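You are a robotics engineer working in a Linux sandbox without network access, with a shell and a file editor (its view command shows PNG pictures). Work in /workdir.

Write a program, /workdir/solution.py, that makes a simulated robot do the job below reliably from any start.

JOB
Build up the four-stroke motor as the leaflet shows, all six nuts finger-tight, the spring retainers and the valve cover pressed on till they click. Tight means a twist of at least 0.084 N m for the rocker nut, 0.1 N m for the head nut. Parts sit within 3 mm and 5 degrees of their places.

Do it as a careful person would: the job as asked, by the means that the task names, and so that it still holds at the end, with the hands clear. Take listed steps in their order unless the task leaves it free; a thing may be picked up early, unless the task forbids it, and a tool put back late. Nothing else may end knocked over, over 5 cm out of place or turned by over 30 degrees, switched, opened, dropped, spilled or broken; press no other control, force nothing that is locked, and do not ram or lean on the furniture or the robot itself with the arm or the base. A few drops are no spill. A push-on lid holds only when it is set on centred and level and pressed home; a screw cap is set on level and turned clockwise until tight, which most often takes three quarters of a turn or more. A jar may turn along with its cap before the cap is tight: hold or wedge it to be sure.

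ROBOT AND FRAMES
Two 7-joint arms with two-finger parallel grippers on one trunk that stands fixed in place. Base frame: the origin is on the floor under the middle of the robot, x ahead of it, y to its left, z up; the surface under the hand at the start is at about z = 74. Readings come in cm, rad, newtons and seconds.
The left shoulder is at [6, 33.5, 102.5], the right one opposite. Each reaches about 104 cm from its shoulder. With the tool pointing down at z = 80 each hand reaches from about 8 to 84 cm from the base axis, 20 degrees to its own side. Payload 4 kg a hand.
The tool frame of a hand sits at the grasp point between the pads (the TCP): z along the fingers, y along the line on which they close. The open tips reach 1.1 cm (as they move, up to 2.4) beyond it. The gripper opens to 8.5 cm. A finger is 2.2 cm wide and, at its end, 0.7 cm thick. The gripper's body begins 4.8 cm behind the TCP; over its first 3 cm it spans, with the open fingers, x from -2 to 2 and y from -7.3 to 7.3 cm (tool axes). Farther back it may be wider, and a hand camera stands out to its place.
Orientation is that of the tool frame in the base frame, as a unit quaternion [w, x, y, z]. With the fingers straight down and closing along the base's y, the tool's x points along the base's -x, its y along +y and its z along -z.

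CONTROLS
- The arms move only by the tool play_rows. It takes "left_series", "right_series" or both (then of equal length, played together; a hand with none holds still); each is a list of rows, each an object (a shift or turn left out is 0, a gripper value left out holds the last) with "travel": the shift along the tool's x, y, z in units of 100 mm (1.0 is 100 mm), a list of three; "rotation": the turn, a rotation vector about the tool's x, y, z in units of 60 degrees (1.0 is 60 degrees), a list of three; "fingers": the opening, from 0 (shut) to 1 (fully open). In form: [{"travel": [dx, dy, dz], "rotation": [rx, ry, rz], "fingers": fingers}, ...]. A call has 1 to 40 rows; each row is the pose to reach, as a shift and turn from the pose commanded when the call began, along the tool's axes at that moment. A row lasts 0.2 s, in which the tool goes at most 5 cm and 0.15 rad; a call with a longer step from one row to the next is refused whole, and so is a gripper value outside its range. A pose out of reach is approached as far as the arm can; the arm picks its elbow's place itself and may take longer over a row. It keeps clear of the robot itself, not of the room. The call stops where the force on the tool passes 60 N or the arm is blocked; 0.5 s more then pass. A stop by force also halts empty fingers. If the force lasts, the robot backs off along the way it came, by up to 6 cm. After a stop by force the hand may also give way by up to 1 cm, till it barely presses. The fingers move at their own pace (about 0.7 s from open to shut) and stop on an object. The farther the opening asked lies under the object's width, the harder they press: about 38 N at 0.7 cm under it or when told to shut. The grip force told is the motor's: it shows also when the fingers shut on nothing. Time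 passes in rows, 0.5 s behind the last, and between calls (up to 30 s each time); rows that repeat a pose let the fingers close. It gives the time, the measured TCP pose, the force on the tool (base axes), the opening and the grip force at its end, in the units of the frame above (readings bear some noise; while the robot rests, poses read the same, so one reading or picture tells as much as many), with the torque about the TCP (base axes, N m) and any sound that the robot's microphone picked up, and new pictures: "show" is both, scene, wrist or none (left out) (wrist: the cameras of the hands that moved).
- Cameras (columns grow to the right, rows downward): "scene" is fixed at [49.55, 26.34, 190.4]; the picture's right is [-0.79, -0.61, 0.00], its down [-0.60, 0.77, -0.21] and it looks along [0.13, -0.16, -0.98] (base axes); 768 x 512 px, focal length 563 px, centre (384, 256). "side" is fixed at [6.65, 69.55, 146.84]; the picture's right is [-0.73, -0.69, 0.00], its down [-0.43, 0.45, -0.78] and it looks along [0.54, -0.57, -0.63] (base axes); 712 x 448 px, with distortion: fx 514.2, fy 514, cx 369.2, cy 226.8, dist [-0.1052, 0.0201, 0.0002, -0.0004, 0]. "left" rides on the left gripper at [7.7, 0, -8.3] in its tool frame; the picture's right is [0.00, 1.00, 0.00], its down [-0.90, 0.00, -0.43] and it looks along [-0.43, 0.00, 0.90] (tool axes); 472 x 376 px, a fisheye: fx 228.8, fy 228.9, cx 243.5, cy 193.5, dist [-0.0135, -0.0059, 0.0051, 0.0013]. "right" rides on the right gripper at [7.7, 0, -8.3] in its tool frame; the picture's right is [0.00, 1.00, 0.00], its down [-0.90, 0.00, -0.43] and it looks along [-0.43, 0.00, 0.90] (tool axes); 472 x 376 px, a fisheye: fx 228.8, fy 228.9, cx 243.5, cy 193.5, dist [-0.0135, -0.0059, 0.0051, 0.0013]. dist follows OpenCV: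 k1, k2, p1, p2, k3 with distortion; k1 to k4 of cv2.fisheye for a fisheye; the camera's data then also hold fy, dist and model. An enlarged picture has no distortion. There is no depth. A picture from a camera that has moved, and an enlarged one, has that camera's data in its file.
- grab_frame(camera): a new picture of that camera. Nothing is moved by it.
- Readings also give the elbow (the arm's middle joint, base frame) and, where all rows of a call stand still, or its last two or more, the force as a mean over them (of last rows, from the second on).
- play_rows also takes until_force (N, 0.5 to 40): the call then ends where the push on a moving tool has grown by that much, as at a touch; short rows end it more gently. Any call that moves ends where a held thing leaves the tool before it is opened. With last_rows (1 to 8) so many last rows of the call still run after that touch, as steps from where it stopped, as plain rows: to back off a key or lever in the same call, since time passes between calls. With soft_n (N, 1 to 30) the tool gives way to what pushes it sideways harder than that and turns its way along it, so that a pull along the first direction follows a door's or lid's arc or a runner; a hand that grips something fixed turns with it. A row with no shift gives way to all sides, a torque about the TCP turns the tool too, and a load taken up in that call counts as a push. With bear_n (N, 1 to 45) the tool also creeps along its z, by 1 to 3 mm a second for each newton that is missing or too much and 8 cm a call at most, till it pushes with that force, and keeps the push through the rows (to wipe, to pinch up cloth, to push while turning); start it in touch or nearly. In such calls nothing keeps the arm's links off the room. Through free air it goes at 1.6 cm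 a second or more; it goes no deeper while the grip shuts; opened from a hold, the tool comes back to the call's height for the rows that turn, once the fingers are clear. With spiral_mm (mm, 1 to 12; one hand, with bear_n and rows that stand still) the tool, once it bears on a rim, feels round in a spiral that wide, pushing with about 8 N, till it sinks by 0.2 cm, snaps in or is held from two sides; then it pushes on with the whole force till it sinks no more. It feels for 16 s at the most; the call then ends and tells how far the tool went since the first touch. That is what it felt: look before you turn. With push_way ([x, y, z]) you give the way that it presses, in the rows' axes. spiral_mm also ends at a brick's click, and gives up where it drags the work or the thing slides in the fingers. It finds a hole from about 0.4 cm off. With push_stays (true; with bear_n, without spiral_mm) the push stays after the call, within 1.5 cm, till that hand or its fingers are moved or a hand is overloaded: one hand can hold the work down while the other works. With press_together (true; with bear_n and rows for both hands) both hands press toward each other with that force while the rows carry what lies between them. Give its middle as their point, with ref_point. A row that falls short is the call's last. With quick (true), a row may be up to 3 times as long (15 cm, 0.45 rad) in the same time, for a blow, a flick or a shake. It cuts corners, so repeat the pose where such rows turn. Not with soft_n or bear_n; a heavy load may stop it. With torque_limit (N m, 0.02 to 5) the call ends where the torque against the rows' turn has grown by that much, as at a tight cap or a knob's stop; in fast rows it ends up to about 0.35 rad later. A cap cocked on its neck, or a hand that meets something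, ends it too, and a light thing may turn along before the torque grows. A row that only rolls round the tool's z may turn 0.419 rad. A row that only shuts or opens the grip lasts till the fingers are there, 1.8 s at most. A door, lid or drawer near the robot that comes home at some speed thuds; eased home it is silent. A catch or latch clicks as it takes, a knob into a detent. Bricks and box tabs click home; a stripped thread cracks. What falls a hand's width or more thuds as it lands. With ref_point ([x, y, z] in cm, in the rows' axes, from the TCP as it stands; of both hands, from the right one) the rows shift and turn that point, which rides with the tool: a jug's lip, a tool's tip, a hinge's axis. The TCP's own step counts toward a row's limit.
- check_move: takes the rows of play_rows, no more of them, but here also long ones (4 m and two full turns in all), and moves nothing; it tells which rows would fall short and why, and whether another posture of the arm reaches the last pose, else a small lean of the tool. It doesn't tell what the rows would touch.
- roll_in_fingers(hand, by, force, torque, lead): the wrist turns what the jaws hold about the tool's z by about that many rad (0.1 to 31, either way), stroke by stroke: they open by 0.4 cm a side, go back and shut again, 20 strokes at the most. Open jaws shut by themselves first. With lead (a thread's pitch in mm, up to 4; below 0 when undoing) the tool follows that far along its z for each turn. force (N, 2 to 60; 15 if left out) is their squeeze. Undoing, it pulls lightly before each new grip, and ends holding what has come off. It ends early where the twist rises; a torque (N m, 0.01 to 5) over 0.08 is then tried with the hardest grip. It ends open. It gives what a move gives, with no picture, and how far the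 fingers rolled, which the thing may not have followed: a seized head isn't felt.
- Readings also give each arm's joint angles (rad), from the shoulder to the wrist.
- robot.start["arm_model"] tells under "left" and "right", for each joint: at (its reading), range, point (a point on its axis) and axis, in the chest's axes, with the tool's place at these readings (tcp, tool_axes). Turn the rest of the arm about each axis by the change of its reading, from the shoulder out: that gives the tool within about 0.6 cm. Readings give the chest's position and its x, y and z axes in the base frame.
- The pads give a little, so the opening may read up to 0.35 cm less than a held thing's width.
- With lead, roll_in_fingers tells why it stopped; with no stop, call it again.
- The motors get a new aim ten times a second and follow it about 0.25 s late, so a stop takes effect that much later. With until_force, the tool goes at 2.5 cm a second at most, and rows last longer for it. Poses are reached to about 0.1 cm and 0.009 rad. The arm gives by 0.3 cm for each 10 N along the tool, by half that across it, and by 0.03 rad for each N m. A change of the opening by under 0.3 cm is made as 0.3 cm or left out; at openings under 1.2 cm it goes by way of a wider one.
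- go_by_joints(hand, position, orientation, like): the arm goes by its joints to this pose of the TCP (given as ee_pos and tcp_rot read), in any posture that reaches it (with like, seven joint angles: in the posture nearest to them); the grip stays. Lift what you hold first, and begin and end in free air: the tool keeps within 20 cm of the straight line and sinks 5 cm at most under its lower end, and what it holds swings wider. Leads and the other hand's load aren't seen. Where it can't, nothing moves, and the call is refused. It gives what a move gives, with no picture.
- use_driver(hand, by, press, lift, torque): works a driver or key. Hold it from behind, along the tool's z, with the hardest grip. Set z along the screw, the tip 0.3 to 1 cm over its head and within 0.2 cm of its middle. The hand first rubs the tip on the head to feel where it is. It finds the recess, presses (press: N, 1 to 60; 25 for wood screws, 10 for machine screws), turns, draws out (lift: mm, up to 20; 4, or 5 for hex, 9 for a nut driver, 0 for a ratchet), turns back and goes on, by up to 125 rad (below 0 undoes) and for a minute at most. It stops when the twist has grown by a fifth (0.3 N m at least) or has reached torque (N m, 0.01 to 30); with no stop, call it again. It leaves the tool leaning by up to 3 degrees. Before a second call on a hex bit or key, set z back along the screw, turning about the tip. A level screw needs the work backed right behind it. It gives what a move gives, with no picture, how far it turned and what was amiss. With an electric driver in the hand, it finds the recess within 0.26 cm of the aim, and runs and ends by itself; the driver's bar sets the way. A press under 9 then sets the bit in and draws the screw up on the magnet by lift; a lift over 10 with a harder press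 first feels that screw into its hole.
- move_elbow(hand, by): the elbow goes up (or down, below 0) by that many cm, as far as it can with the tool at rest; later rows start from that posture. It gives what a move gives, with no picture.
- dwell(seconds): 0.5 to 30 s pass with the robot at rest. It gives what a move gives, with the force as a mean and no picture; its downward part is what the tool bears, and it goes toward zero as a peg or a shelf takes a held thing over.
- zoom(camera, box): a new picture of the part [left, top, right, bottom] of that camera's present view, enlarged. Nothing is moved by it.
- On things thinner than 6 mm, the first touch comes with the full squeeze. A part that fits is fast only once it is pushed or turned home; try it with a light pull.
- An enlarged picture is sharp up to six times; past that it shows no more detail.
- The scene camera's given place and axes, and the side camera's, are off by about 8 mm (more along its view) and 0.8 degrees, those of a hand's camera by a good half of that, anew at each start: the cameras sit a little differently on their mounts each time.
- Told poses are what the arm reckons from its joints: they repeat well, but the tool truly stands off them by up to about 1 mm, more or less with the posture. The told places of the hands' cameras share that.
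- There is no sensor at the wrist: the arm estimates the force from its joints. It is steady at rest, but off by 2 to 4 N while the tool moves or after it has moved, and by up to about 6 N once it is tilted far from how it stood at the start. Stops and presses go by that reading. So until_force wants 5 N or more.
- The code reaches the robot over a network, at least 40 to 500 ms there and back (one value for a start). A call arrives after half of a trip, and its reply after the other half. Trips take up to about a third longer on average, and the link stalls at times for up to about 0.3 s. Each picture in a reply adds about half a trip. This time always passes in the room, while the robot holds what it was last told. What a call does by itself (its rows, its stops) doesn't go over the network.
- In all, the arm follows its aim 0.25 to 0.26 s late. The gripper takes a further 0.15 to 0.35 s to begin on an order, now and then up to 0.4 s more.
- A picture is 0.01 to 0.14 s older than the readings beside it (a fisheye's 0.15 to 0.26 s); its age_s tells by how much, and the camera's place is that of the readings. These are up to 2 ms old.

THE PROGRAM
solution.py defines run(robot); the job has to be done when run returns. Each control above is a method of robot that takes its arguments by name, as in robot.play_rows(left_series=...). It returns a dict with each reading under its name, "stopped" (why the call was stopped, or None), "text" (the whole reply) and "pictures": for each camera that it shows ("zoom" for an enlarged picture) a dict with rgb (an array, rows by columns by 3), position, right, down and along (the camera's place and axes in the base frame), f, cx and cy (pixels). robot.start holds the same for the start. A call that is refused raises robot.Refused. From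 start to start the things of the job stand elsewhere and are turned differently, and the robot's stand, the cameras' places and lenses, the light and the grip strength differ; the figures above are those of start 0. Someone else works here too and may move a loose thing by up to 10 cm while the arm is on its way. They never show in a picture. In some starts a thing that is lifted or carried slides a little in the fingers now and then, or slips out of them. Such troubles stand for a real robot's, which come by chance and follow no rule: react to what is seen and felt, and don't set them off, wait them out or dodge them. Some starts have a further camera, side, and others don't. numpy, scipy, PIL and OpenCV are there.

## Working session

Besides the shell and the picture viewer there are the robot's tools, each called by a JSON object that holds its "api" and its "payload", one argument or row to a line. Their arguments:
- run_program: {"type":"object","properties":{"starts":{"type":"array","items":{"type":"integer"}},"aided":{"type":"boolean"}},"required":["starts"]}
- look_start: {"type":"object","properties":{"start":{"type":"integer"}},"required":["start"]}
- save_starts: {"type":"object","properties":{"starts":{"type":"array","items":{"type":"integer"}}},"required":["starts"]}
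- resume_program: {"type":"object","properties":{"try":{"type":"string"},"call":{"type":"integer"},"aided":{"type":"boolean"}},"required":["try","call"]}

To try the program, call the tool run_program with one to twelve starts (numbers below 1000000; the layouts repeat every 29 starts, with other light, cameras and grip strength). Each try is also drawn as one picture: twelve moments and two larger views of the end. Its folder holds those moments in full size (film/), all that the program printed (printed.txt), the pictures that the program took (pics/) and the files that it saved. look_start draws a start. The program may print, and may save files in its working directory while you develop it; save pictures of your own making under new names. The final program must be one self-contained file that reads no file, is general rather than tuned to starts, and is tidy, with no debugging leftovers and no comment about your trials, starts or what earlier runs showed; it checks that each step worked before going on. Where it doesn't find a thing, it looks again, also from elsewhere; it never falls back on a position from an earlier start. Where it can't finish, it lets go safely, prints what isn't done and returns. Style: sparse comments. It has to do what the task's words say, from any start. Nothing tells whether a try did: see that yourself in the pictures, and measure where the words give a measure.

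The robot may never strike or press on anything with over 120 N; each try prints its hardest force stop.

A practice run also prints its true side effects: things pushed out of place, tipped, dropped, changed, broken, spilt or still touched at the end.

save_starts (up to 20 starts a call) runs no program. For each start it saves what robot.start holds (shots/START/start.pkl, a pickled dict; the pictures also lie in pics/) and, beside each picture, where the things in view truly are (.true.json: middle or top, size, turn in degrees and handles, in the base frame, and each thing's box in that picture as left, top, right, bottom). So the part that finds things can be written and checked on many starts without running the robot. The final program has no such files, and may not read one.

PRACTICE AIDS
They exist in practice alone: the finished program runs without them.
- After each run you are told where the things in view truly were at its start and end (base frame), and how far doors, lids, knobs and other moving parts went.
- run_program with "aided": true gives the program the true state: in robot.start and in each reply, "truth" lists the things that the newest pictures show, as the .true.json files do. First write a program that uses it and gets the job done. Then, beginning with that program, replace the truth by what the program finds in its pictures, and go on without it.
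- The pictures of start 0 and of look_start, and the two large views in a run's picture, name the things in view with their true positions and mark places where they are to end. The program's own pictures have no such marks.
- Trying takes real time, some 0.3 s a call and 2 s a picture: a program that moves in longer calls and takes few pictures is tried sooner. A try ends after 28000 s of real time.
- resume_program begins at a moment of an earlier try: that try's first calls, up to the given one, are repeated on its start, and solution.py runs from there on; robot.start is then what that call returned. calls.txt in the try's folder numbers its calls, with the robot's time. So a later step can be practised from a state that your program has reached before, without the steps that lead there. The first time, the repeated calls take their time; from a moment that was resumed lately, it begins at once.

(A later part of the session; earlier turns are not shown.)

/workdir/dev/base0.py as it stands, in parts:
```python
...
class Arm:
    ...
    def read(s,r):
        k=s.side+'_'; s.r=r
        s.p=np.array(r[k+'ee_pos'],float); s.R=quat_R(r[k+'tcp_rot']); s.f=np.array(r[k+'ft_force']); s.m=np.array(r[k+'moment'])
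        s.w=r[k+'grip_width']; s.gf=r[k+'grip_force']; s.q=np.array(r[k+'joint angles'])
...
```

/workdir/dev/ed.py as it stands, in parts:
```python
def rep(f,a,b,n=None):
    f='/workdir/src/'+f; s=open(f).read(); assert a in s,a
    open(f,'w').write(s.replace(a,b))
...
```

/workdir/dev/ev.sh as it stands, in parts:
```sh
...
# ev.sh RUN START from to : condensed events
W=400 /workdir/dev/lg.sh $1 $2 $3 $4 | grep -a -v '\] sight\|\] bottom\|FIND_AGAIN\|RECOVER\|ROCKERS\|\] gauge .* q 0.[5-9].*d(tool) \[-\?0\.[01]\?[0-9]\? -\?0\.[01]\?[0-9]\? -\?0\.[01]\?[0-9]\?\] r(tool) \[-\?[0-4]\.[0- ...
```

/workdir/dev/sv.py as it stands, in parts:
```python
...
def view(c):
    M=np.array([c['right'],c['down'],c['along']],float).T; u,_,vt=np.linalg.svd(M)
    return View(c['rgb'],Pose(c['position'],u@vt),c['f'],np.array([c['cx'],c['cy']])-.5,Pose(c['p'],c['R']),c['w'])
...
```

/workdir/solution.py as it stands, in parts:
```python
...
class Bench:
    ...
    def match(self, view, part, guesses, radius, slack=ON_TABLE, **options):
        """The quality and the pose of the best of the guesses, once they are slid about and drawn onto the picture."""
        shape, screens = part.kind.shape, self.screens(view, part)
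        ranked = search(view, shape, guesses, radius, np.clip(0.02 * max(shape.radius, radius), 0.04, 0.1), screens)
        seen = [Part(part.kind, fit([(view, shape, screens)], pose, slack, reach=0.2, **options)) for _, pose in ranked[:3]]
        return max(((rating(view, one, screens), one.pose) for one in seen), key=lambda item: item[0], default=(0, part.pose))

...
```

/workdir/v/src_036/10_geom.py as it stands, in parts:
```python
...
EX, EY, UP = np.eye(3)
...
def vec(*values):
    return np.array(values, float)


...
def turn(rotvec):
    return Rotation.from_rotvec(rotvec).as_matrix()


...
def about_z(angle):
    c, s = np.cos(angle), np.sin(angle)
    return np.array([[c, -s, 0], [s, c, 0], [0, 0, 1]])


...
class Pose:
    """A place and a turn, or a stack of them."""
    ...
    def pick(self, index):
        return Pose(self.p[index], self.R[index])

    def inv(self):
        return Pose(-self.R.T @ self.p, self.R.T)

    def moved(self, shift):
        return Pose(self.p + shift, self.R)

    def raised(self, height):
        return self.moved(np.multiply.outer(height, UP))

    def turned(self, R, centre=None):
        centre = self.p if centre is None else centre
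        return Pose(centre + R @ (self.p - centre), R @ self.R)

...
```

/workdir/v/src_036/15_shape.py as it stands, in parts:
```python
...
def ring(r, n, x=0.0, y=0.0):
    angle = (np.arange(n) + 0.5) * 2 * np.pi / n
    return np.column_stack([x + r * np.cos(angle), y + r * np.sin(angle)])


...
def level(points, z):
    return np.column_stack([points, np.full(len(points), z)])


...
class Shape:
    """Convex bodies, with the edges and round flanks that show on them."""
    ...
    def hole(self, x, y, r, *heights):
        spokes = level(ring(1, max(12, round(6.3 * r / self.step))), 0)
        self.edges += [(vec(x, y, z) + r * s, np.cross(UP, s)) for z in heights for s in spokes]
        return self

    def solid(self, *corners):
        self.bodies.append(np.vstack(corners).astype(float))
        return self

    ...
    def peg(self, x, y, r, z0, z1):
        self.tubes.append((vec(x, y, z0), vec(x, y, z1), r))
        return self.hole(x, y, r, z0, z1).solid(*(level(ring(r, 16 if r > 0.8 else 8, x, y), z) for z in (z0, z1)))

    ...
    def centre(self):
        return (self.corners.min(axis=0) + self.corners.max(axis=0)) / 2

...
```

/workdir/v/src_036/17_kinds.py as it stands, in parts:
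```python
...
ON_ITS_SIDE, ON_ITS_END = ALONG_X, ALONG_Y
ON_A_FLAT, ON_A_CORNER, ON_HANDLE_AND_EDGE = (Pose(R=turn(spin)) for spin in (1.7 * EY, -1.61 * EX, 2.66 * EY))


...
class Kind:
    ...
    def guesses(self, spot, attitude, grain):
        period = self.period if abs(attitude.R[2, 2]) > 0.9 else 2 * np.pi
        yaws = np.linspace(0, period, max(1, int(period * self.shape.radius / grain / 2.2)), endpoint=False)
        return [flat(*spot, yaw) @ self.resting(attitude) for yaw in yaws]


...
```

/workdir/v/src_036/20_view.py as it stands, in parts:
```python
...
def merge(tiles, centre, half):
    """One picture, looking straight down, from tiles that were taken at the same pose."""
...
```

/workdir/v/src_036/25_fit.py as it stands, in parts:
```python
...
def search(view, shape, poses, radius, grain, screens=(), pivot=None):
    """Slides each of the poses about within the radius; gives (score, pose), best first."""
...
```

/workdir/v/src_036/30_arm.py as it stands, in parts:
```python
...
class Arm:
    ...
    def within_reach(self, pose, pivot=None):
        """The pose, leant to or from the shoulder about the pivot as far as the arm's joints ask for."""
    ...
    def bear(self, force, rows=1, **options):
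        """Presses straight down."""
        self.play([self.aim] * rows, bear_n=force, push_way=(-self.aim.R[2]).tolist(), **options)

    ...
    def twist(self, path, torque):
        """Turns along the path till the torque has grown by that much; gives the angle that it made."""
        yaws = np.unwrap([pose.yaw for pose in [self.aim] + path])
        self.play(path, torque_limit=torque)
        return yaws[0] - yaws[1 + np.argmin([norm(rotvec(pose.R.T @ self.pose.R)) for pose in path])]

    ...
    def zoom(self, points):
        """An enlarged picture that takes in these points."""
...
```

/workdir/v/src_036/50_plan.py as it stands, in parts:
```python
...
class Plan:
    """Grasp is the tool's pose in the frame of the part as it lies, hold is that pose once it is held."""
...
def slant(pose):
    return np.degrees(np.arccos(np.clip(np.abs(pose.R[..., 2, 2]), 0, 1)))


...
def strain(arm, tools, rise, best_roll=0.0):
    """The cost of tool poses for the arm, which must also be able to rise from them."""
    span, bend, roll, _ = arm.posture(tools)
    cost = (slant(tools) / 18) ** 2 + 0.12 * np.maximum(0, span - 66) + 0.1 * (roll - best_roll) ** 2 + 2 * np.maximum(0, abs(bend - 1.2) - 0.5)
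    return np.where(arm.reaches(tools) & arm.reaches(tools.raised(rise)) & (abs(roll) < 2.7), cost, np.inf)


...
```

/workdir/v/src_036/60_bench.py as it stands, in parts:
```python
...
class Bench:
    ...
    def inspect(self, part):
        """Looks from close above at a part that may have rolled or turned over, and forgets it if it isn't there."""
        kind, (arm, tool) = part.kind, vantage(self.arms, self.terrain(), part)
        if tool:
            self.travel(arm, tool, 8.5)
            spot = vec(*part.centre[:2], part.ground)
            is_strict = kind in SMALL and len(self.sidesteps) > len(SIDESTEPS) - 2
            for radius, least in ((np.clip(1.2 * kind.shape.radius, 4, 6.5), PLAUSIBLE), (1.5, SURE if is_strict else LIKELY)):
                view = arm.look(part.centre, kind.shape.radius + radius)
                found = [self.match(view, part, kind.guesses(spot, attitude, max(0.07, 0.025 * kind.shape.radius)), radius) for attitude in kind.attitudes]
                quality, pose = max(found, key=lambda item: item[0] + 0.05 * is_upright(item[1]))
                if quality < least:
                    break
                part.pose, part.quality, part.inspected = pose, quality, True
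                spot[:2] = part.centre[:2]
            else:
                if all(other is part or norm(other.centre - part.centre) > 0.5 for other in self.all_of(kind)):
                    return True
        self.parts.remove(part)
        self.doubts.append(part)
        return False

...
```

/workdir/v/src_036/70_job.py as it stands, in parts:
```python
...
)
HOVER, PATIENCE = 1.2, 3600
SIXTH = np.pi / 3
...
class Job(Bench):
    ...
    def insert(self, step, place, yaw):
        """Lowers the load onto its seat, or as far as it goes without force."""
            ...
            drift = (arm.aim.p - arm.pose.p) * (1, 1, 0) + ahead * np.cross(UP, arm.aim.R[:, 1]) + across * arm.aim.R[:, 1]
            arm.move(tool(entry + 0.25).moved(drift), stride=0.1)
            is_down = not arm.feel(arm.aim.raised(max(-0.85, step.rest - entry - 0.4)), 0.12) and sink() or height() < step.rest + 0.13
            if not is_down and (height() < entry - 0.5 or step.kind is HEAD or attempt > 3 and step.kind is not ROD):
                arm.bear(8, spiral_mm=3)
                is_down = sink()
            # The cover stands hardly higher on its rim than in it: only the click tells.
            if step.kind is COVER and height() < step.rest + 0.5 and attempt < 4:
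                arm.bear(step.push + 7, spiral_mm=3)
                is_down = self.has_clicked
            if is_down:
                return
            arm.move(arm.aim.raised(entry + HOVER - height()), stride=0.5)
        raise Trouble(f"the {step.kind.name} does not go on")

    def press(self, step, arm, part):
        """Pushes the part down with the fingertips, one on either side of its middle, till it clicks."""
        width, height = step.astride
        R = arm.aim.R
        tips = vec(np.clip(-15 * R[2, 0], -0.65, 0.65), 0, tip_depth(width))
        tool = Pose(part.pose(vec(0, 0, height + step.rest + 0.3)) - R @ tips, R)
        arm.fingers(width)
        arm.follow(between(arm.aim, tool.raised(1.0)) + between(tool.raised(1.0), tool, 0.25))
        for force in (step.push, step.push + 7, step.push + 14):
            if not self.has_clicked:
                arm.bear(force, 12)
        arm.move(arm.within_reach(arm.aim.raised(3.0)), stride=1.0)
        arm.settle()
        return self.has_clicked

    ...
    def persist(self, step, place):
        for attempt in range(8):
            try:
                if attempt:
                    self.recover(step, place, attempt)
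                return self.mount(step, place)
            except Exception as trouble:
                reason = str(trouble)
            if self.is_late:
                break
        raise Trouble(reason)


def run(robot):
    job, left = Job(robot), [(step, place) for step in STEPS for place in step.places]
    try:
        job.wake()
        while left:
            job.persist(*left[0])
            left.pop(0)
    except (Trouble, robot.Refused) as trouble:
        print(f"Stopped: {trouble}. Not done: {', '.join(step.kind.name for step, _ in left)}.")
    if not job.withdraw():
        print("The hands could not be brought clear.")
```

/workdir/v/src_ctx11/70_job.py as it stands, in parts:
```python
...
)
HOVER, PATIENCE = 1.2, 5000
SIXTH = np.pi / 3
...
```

```bash
cd /workdir
cat > /tmp/e.py <<'EOF'
import sys; sys.path.insert(0,'/workdir/dev')
from ed import *
J='70_job.py'
rep(J,'''                arm.bear(step.push + 7, spiral_mm=3)
                is_down = self.has_clicked
''','''                if not self.has_clicked:
                    arm.bear(step.push + 7, spiral_mm=3)
                is_down = self.has_clicked
''')
rep(J,'HOVER, PATIENCE = 1.2, 3600','HOVER, PATIENCE = 1.2, 5000')
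rep(J,'    except (Trouble, robot.Refused) as trouble:','    except Exception as trouble:')
EOF
python /tmp/e.py; cat src/10_geom.py; sed -n 1,10p src/15_shape.py; sed -n 122,142p src/15_shape.py; head -3 src/20_view.py src/25_fit.py src/27_detect.py; grep -n '#' src/*.py | grep -v -- '-----'
```

```text
"""Builds up the four-stroke motor with both arms, guided by the hand cameras. Lengths in cm."""
import itertools
import re
from collections import namedtuple
from contextlib import suppress
from dataclasses import dataclass, replace
from functools import cached_property, lru_cache

import cv2
import numpy as np
from scipy import ndimage
from scipy.spatial import ConvexHull
from scipy.spatial.transform import Rotation

TABLE = 74.0
EX, EY, UP = np.eye(3)


class Trouble(Exception):
    """A step did not work out."""


# ---------------------------------------------------------------- geometry

def vec(*values):
    return np.array(values, float)


def norm(v):
    return float(np.linalg.norm(v))


def unit(v):
    return v / (np.linalg.norm(v, axis=-1, keepdims=True) + 1e-12)


def dot(a, b):
    return np.sum(a * b, axis=-1)


def turn(rotvec):
    return Rotation.from_rotvec(rotvec).as_matrix()


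def rotvec(R):
    return Rotation.from_matrix(R).as_rotvec()


def tipping(a, b):
    """The shortest turn that takes direction a to direction b."""
    axis = np.cross(a, b)
    return turn(unit(axis) * np.arctan2(norm(axis), a @ b))


def about_z(angle):
    c, s = np.cos(angle), np.sin(angle)
    return np.array([[c, -s, 0], [s, c, 0], [0, 0, 1]])


def wrap(angle, period=2 * np.pi):
    return (angle + period / 2) % period - period / 2


def heading(v):
    return float(np.arctan2(v[1], v[0]))


class Pose:
    """A place and a turn, or a stack of them."""

    def __init__(self, p=(0, 0, 0), R=None):
        self.p = np.array(p, float)
        self.R = np.eye(3) if R is None else R

    def __matmul__(self, other):
        return Pose(self(other.p), self.R @ other.R)

    def __call__(self, points):
        points = np.asarray(points, float)
        return points @ self.R.swapaxes(-1, -2) + (self.p[..., None, :] if points.ndim > 1 else self.p)

    def pick(self, index):
        return Pose(self.p[index], self.R[index])

    def inv(self):
        return Pose(-self.R.T @ self.p, self.R.T)

    def moved(self, shift):
        return Pose(self.p + shift, self.R)

    def raised(self, height):
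        return self.moved(np.multiply.outer(height, UP))

    def turned(self, R, centre=None):
        centre = self.p if centre is None else centre
        return Pose(centre + R @ (self.p - centre), R @ self.R)

    @property
    def yaw(self):
        return heading(self.R[:, 0])


def stack(poses):
    return Pose([pose.p for pose in poses], np.array([pose.R for pose in poses]))


def flat(x, y, z, yaw=0.0):
    return Pose((x, y, z), about_z(yaw))


def downward(yaw, tilt=0.0):
    """Tool axes with the fingers down. At yaw 0 the camera is on the robot's side; tilt raises it."""
    return about_z(yaw) @ np.diag([-1.0, 1.0, -1.0]) @ turn(tilt * EY)


def tip_depth(width):
    return np.sqrt(5.75 ** 2 - (width / 2 - 0.57) ** 2) - 3.3


# ---------------------------------------------------------------- shapes

def ring(r, n, x=0.0, y=0.0):
    angle = (np.arange(n) + 0.5) * 2 * np.pi / n
    return np.column_stack([x + r * np.cos(angle), y + r * np.sin(angle)])


def oblong(x0, x1, y0, y1, r=0.0):
    corners = [(x1 - r, y1 - r), (x0 + r, y1 - r), (x0 + r, y0 + r), (x1 - r, y0 + r)]
    angles = np.pi / 2 * (np.linspace(0, 1, 4) if r else vec(0))
            edges.append(np.stack([centre + r * (c * sight + np.sqrt(1 - c * c) * spokes), np.cross(sight, spokes)], axis=1))
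        edges = np.concatenate(edges)
        edges = edges[np.linspace(0, len(edges) - 1, min(len(edges), most)).astype(int)]
        edges = edges[~self.hides(edges[:, 0], eye)]
        return edges[:, 0], edges[:, 1]


ALONG_X = Pose(R=turn(np.pi / 2 * EY))
ALONG_Y = Pose(R=turn(-np.pi / 2 * EX))
UPSIDE_DOWN = Pose(R=turn(np.pi * EY))

# The motor's frame lies on the table under the block: x along its long side, y toward the push rods.
BLOCK_TOP, DECK = 9.2, 12.4
STUDS, ROD_HOLES = pairs(5.2, 3.8, -3.8), pairs(1.9, 2.6)
ROCKER_STUDS, VALVES = pairs(1.9, 0.0), pairs(1.9, -2.6)
HEXAGON = ring(0.75, 6)
ROD_LENGTH, BALL_RADIUS = 11.1, 9.6


def block_shape():
    shape = Shape(0.3).prism(oblong(-9.5, 9.5, -6.6, 6.6, 0.8), 0, 0.7)
==> src/20_view.py <==
# ---------------------------------------------------------------- pictures

class View:

==> src/25_fit.py <==
# ---------------------------------------------------------------- finding shapes in pictures

def visible(view, shape, pose, screens=(), most=2000):

==> src/27_detect.py <==
ON_TABLE = vec(0.5, 0.5, 0.01, 0.002, 0.002, 0.2)


src/15_shape.py:133:# The motor's frame lies on the table under the block: x along its long side, y toward the push rods.
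src/60_bench.py:3:# Stations from which the table is surveyed: the tool's x, its tilt, and the x of the square that it looks at.
src/60_bench.py:230:        # A part that has fallen over still gives a fair match.
src/70_job.py:224:            # The cover stands hardly higher on its rim than in it: only the click tells.
```

```bash
cd /workdir && cat > dev/lint.py <<'EOF'
import ast,sys,re,builtins,collections
src=open(sys.argv[1]).read(); T=ast.parse(src)
defs=[]
for n in T.body:
    if isinstance(n,(ast.FunctionDef,ast.ClassDef)):
        defs.append(n.name)
        if isinstance(n,ast.ClassDef): defs+=[m.name for m in n.body if isinstance(m,ast.FunctionDef) and not m.name.startswith('__')]+[m.target.id for m in n.body if isinstance(m,ast.AnnAssign)]
    elif isinstance(n,ast.Assign): defs+=[x.id for t in n.targets for x in ast.walk(t) if isinstance(x,ast.Name)]
    elif isinstance(n,(ast.Import,ast.ImportFrom)): defs+=[(a.asname or a.name).split('.')[0] for a in n.names]
use=collections.Counter()
for n in ast.walk(T):
    if isinstance(n,ast.Name) and isinstance(n.ctx,ast.Load): use[n.id]+=1
    if isinstance(n,ast.Attribute) and isinstance(n.ctx,ast.Load): use[n.attr]+=1
print('unused',[d for d in defs if not use[d]])
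print('attrs never read',{n.attr for n in ast.walk(T) if isinstance(n,ast.Attribute) and isinstance(n.ctx,ast.Store) and not use[n.attr]})
bound={n.id for n in ast.walk(T) if isinstance(n,ast.Name) and isinstance(n.ctx,ast.Store)}|{n.arg for n in ast.walk(T) if isinstance(n,ast.arg)}|{n.name for n in ast.walk(T) if isinstance(n,(ast.FunctionDef,ast.ClassDef,ast.ExceptHandler))}|set(defs)|set(dir(builtins))
print('undefined',{n.id for n in ast.walk(T) if isinstance(n,ast.Name) and n.id not in bound})
for f in ast.walk(T):
    if isinstance(f,ast.FunctionDef):
        ld={n.id for n in ast.walk(f) if isinstance(n,ast.Name) and isinstance(n.ctx,ast.Load)}
        st={n.id for n in ast.walk(f) if isinstance(n,ast.Name) and isinstance(n.ctx,ast.Store)}|{a.arg for a in f.args.args}
        u=st-ld-{'_','self'}
        if u: print('unused local',f.name,u)
L=src.split('\n'); print(len(L),'lines, longest',max(map(len,L)),'over 140:',sum(len(l)>140 for l in L),'triple blanks',len(re.findall(r'\n\n\n\n',src)))
print([ (i+1) for i,l in enumerate(L) if re.match(r'(def |class |@|# ---)',l) and i>2 and not L[i-1].startswith(('@','#')) and not (L[i-1]=='' and (L[i-2]=='' or L[i-2].startswith('# ---')))])
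print(re.findall(r'open\(|pickle|truth|print\(.*',src))
EOF
cat > dev/final.sh <<'EOF'
cd /workdir; python - <<'PY'
import glob
s='\n\n\n'.join(open(f).read().strip('\n') for f in sorted(glob.glob('src/*.py')))+'\n'
open('solution.py','w').write(s)
PY
python dev/lint.py solution.py
EOF
bash dev/final.sh
```

```text
unused ['run']
attrs never read set()
undefined set()
2180 lines, longest 155 over 140: 9 triple blanks 0
[]
['open(', 'open(', 'open(', 'open(', 'open(', 'print(f"Stopped: {trouble}. Not done: {\', \'.join(step.kind.name for step, _ in left)}.")', 'print("The hands could not be brought clear.")']
```

```bash
cd /workdir && awk 'length>140{print FILENAME":"FNR": "$0}' src/*.py; cat src/20_view.py | grep -n '"""\|^def \|^class \|    def ' | head -40
```

```text
src/15_shape.py:249:     return Shape(0.1).peg(0, 0, 1.05, 0, 0.6).hole(0, 0, 0.9, 0.75).solid(level(ring(1.05, 16), 0.6), level(ring(0.9, 16), 0.75)).hole(0, 0, 0.33, 0, 0.75)
src/17_kinds.py:127: RETAINER = Kind("retainer", 2, "brass", 1.05, retainer_shape(), 0, fallen=(ON_ITS_SIDE, UPSIDE_DOWN), halfway=Pose(R=turn(1.23 * EY)), grips=(
src/27_detect.py:65:             best = [pose for score, pose in search(view, kind.shape, guesses, 0.4 + 0.6 * kind.size, grain, near + [view.hand]) if score > 0.07]
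src/30_arm.py:218:         return merge([self.zoom(centre + half / 2 * vec(dx, dy, 0) + cross) for dx, dy in ((-1, -1), (-1, 1), (1, 1), (1, -1))], centre, half)
src/50_plan.py:63:     cost = (slant(tools) / 18) ** 2 + 0.12 * np.maximum(0, span - 66) + 0.1 * (roll - best_roll) ** 2 + 2 * np.maximum(0, abs(bend - 1.2) - 0.5)
src/50_plan.py:122:                 plan = Plan(limit, risk + ways[i][2], arm, grip, opening, start.inv() @ tools.pick(i), hold, start, goals[j], fall, bool(step), rough)
src/50_plan.py:162:         costs = np.array([strain(arm, tools, 2.0) + strain(arm, tools.moved(length * way), 2.0) for arm in arms]) + np.tile((0, 1, 1), len(tools.p) // 3)
src/60_bench.py:198:                 found = [self.match(view, part, kind.guesses(spot, attitude, max(0.07, 0.025 * kind.shape.radius)), radius) for attitude in kind.attitudes]
src/70_job.py:257:                 sunk += lead * arm.twist([arm.within_reach(arm.aim.turned(about_z(-a), axis).raised(-lead * a), axis + UP) for a in angles], 0.2)
3:class View:
4:    """A pinhole picture with its camera's pose."""
6:    def __init__(self, rgb, pose, f, centre, tool=None, width=8.5):
10:    def pixel(self, points):
14:    def on_level(self, pixels, z):
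19:    def shows(self, pixels, border=3):
22:    def scale(self, point):
23:        """Pixels to a cm at this point."""
26:    def sideways(self, points, normals):
27:        """The way in which each point must move to shift its pixel along the normal."""
32:    def smooth(self):
33:        """The picture, evened out, in hundredths."""
37:    def trend(self):
38:        """The run of the edges at each pixel, as a doubled angle, in hundredths."""
44:    def tint(self):
45:        """Red over green and green over blue, as logarithms, taken from those of the table's wood."""
55:    def masks(self):
70:    def mask(self, name):
73:    def cover(self, things, margin=0.0):
74:        """The pixels that these (shape, pose) take up."""
86:    def hand(self):
90:    def sample(image, pixels):
98:    def project(self, points, tangents):
103:    def edge_offsets(self, pixels, normals, reach):
104:        """How far along each normal the best edge lies, and how strong it is."""
117:def merge(tiles, centre, half):
118:    """One picture, looking straight down, from tiles that were taken at the same pose."""
```

```bash
cd /workdir && cat > /tmp/e.py <<'EOF'
import sys; sys.path.insert(0,'/workdir/dev')
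from ed import *
rep('15_shape.py','''    return Shape(0.1).peg(0, 0, 1.05, 0, 0.6).hole(0, 0, 0.9, 0.75).solid(level(ring(1.05, 16), 0.6), level(ring(0.9, 16), 0.75)).hole(0, 0, 0.33, 0, 0.75)''',
'''    shape = Shape(0.1).peg(0, 0, 1.05, 0, 0.6).hole(0, 0, 0.9, 0.75)
    return shape.solid(level(ring(1.05, 16), 0.6), level(ring(0.9, 16), 0.75)).hole(0, 0, 0.33, 0, 0.75)''')
rep('17_kinds.py','halfway=Pose(R=turn(1.23 * EY)), grips','halfway=TIPPING_UPRIGHT, grips')
rep('17_kinds.py','''ON_A_FLAT, ON_A_CORNER, ON_HANDLE_AND_EDGE = (Pose(R=turn(spin)) for spin in (1.7 * EY, -1.61 * EX, 2.66 * EY))
''','''ON_A_FLAT, ON_A_CORNER = Pose(R=turn(1.7 * EY)), Pose(R=turn(-1.61 * EX))
ON_HANDLE_AND_EDGE, TIPPING_UPRIGHT = Pose(R=turn(2.66 * EY)), Pose(R=turn(1.23 * EY))
''')
rep('27_detect.py','''            best = [pose for score, pose in search(view, kind.shape, guesses, 0.4 + 0.6 * kind.size, grain, near + [view.hand]) if score > 0.07]''',
'''            ranked = search(view, kind.shape, guesses, 0.4 + 0.6 * kind.size, grain, near + [view.hand])
            best = [pose for score, pose in ranked if score > 0.07]''')
rep('27_detect.py','ON_TABLE = vec(0.5','# ---------------------------------------------------------------- finding the parts\n\nON_TABLE = vec(0.5')
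rep('30_arm.py','''        return merge([self.zoom(centre + half / 2 * vec(dx, dy, 0) + cross) for dx, dy in ((-1, -1), (-1, 1), (1, 1), (1, -1))], centre, half)''',
'''        tiles = [self.zoom(centre + half / 2 * vec(dx, dy, 0) + cross) for dx, dy in ((-1, -1), (-1, 1), (1, 1), (1, -1))]
        return merge(tiles, centre, half)''')
rep('50_plan.py','''    cost = (slant(tools) / 18) ** 2 + 0.12 * np.maximum(0, span - 66) + 0.1 * (roll - best_roll) ** 2 + 2 * np.maximum(0, abs(bend - 1.2) - 0.5)''',
'''    cost = (slant(tools) / 18) ** 2 + 0.12 * np.maximum(0, span - 66)
    cost = cost + 0.1 * (roll - best_roll) ** 2 + 2 * np.maximum(0, abs(bend - 1.2) - 0.5)''')
rep('50_plan.py','''                plan = Plan(limit, risk + ways[i][2], arm, grip, opening, start.inv() @ tools.pick(i), hold, start, goals[j], fall, bool(step), rough)''',
'''                grasp = start.inv() @ tools.pick(i)
                plan = Plan(limit, risk + ways[i][2], arm, grip, opening, grasp, hold, start, goals[j], fall, bool(step), rough)''')
rep('50_plan.py','''        costs = np.array([strain(arm, tools, 2.0) + strain(arm, tools.moved(length * way), 2.0) for arm in arms]) + np.tile((0, 1, 1), len(tools.p) // 3)''',
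'''        costs = np.array([strain(arm, tools, 2.0) + strain(arm, tools.moved(length * way), 2.0) for arm in arms])
        costs += np.tile((0, 1, 1), len(tools.p) // 3)''')
rep('60_bench.py','''                found = [self.match(view, part, kind.guesses(spot, attitude, max(0.07, 0.025 * kind.shape.radius)), radius) for attitude in kind.attitudes]''',
'''                found = [self.match(view, part, kind.guesses(spot, attitude, grain), radius) for attitude in kind.attitudes]''')
rep('60_bench.py','''            spot = vec(*part.centre[:2], part.ground)
''','''            spot, grain = vec(*part.centre[:2], part.ground), max(0.07, 0.025 * kind.shape.radius)
''')
rep('70_job.py','''                sunk += lead * arm.twist([arm.within_reach(arm.aim.turned(about_z(-a), axis).raised(-lead * a), axis + UP) for a in angles], 0.2)''',
'''                path = [arm.within_reach(arm.aim.turned(about_z(-a), axis).raised(-lead * a), axis + UP) for a in angles]
                sunk += lead * arm.twist(path, 0.2)''')
EOF
python /tmp/e.py && diff -r v/src_036 src | grep '^[<>]' | cut -c1-150 | wc -l; python dev/b.py; cd dev; (timeout 100 python fl.py 2,6,9 > /tmp/fl.txt 2>&1 &  timeout 100 python att2.py | head -3; wait; cat /tmp/fl.txt); cd ..; cat dev/dry.sh; timeout 200 bash dev/dry.sh "[14,15]" 2>&1 | tail -6 | cut -c1-400; bash dev/final.sh
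```

```text
39
8 218 head nut [0.36 0.43 0.62 0.31] 1.3s
8 278 head nut [0.22 0.72 0.44 0.3 ] 1.1s
8 624 head nut [0.32 0.37 0.57 0.34] 1.5s
head nut [-1.   0.  -0.1] c18.8 rough g1 2lo/2 fall 0.00 x0.30 t0.55 0.6s
head nut [ 0. -1. -0.] c14.8 up g2 47hi/45 fall 0.12 x-0.40 t0.30 0.3s
head nut [-0.  0. -1.] c14.0 up g3 40hi/50 fall 0.00 x0.50 t0.40 0.3s
retainer [-1.  0.  0.] c15.4 up g2 40hi/50 fall 0.83 x-0.00 t0.30 0.3s
retainer [-0.  0. -1.] c20.5 up g3 60hi/50 fall 0.64 x-0.80 t0.25 0.2s
cover [-1.  0.  0.] c16.1 rough g1 0lo/0 fall 0.00 x-0.00 t1.20 0.8s
cover [ 0. -1.  0.] c13.6 up g2 45hi/45 fall 0.00 x0.45 t0.65 0.3s
cover [-0.  0. -1.] c13.3 up g3 45hi/45 fall 0.00 x-0.00 t1.20 0.3s
cover [-0.5  0.  -0.9] c6.8 up g3 32lo/30 fall 0.00 x-0.00 t1.20 0.4s
cd /workdir; python dev/dry.py "list(${1:-range(1,29)})[::2]" > v/l1.txt & python dev/dry.py "list(${1:-range(1,29)})[1::2]" > v/l2.txt; wait; sort -n v/l1.txt v/l2.txt
14 retainer(76,3)l SH c5 r2.5 g1 s7/8; |; push rod(76,-33)r c7 r0.0 g0 s20/20; retainer(85,-33)r SH c5 r1.0 g1 s20/20; rocker nut(70,-21)r SH c1 r0.0 g2 s5/5; rocker nut(71,18)l SH c4 r0.3 g2 s10/10; 21s
15 rocker nut(71,22)l SH c5 r2.5 g1 s0/0; |; push rod(72,-13)l c8 r0.0 g0 s20/20; push rod(72,-18)r c7 r0.0 g0 s16/16; retainer(64,-21)r SH c1 r0.0 g1 s0/0; rocker nut(74,2)r SH c13 r7.6 g2 s25/25; 44s
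unused ['run']
attrs never read set()
undefined set()
2190 lines, longest 140 over 140: 0 triple blanks 0
[]
['open(', 'open(', 'open(', 'open(', 'open(', 'print(f"Stopped: {trouble}. Not done: {\', \'.join(step.kind.name for step, _ in left)}.")', 'print("The hands could not be brought clear.")']
Traceback (most recent call last):
  File "/workdir/dev/att2.py", line 11, in <module>
    print(s,m['n'],k.name,np.round(q,2),'%.1fs'%(time.time()-t0),flush=True)
    ~~~~~^^^^^^^^^^^^^^^^^^^^^^^^^^^^^^^^^^^^^^^^^^^^^^^^^^^^^^^^^^^^^^^^^^^
BrokenPipeError: [Errno 32] Broken pipe
Exception ignored on flushing sys.stdout:
BrokenPipeError: [Errno 32] Broken pipe
```

```bash
cd /workdir && cp solution.py v/final_037.py && cp -r src v/src_037 && tail -14 solution.py && python -c "import solution; print('ok')"; rm -rf __pycache__
```

```text
        raise Trouble(reason)


def run(robot):
    job, left = Job(robot), [(step, place) for step in STEPS for place in step.places]
    try:
        job.wake()
        while left:
            job.persist(*left[0])
            left.pop(0)
    except Exception as trouble:
        print(f"Stopped: {trouble}. Not done: {', '.join(step.kind.name for step, _ in left)}.")
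    if not job.withdraw():
        print("The hands could not be brought clear.")
ok
```

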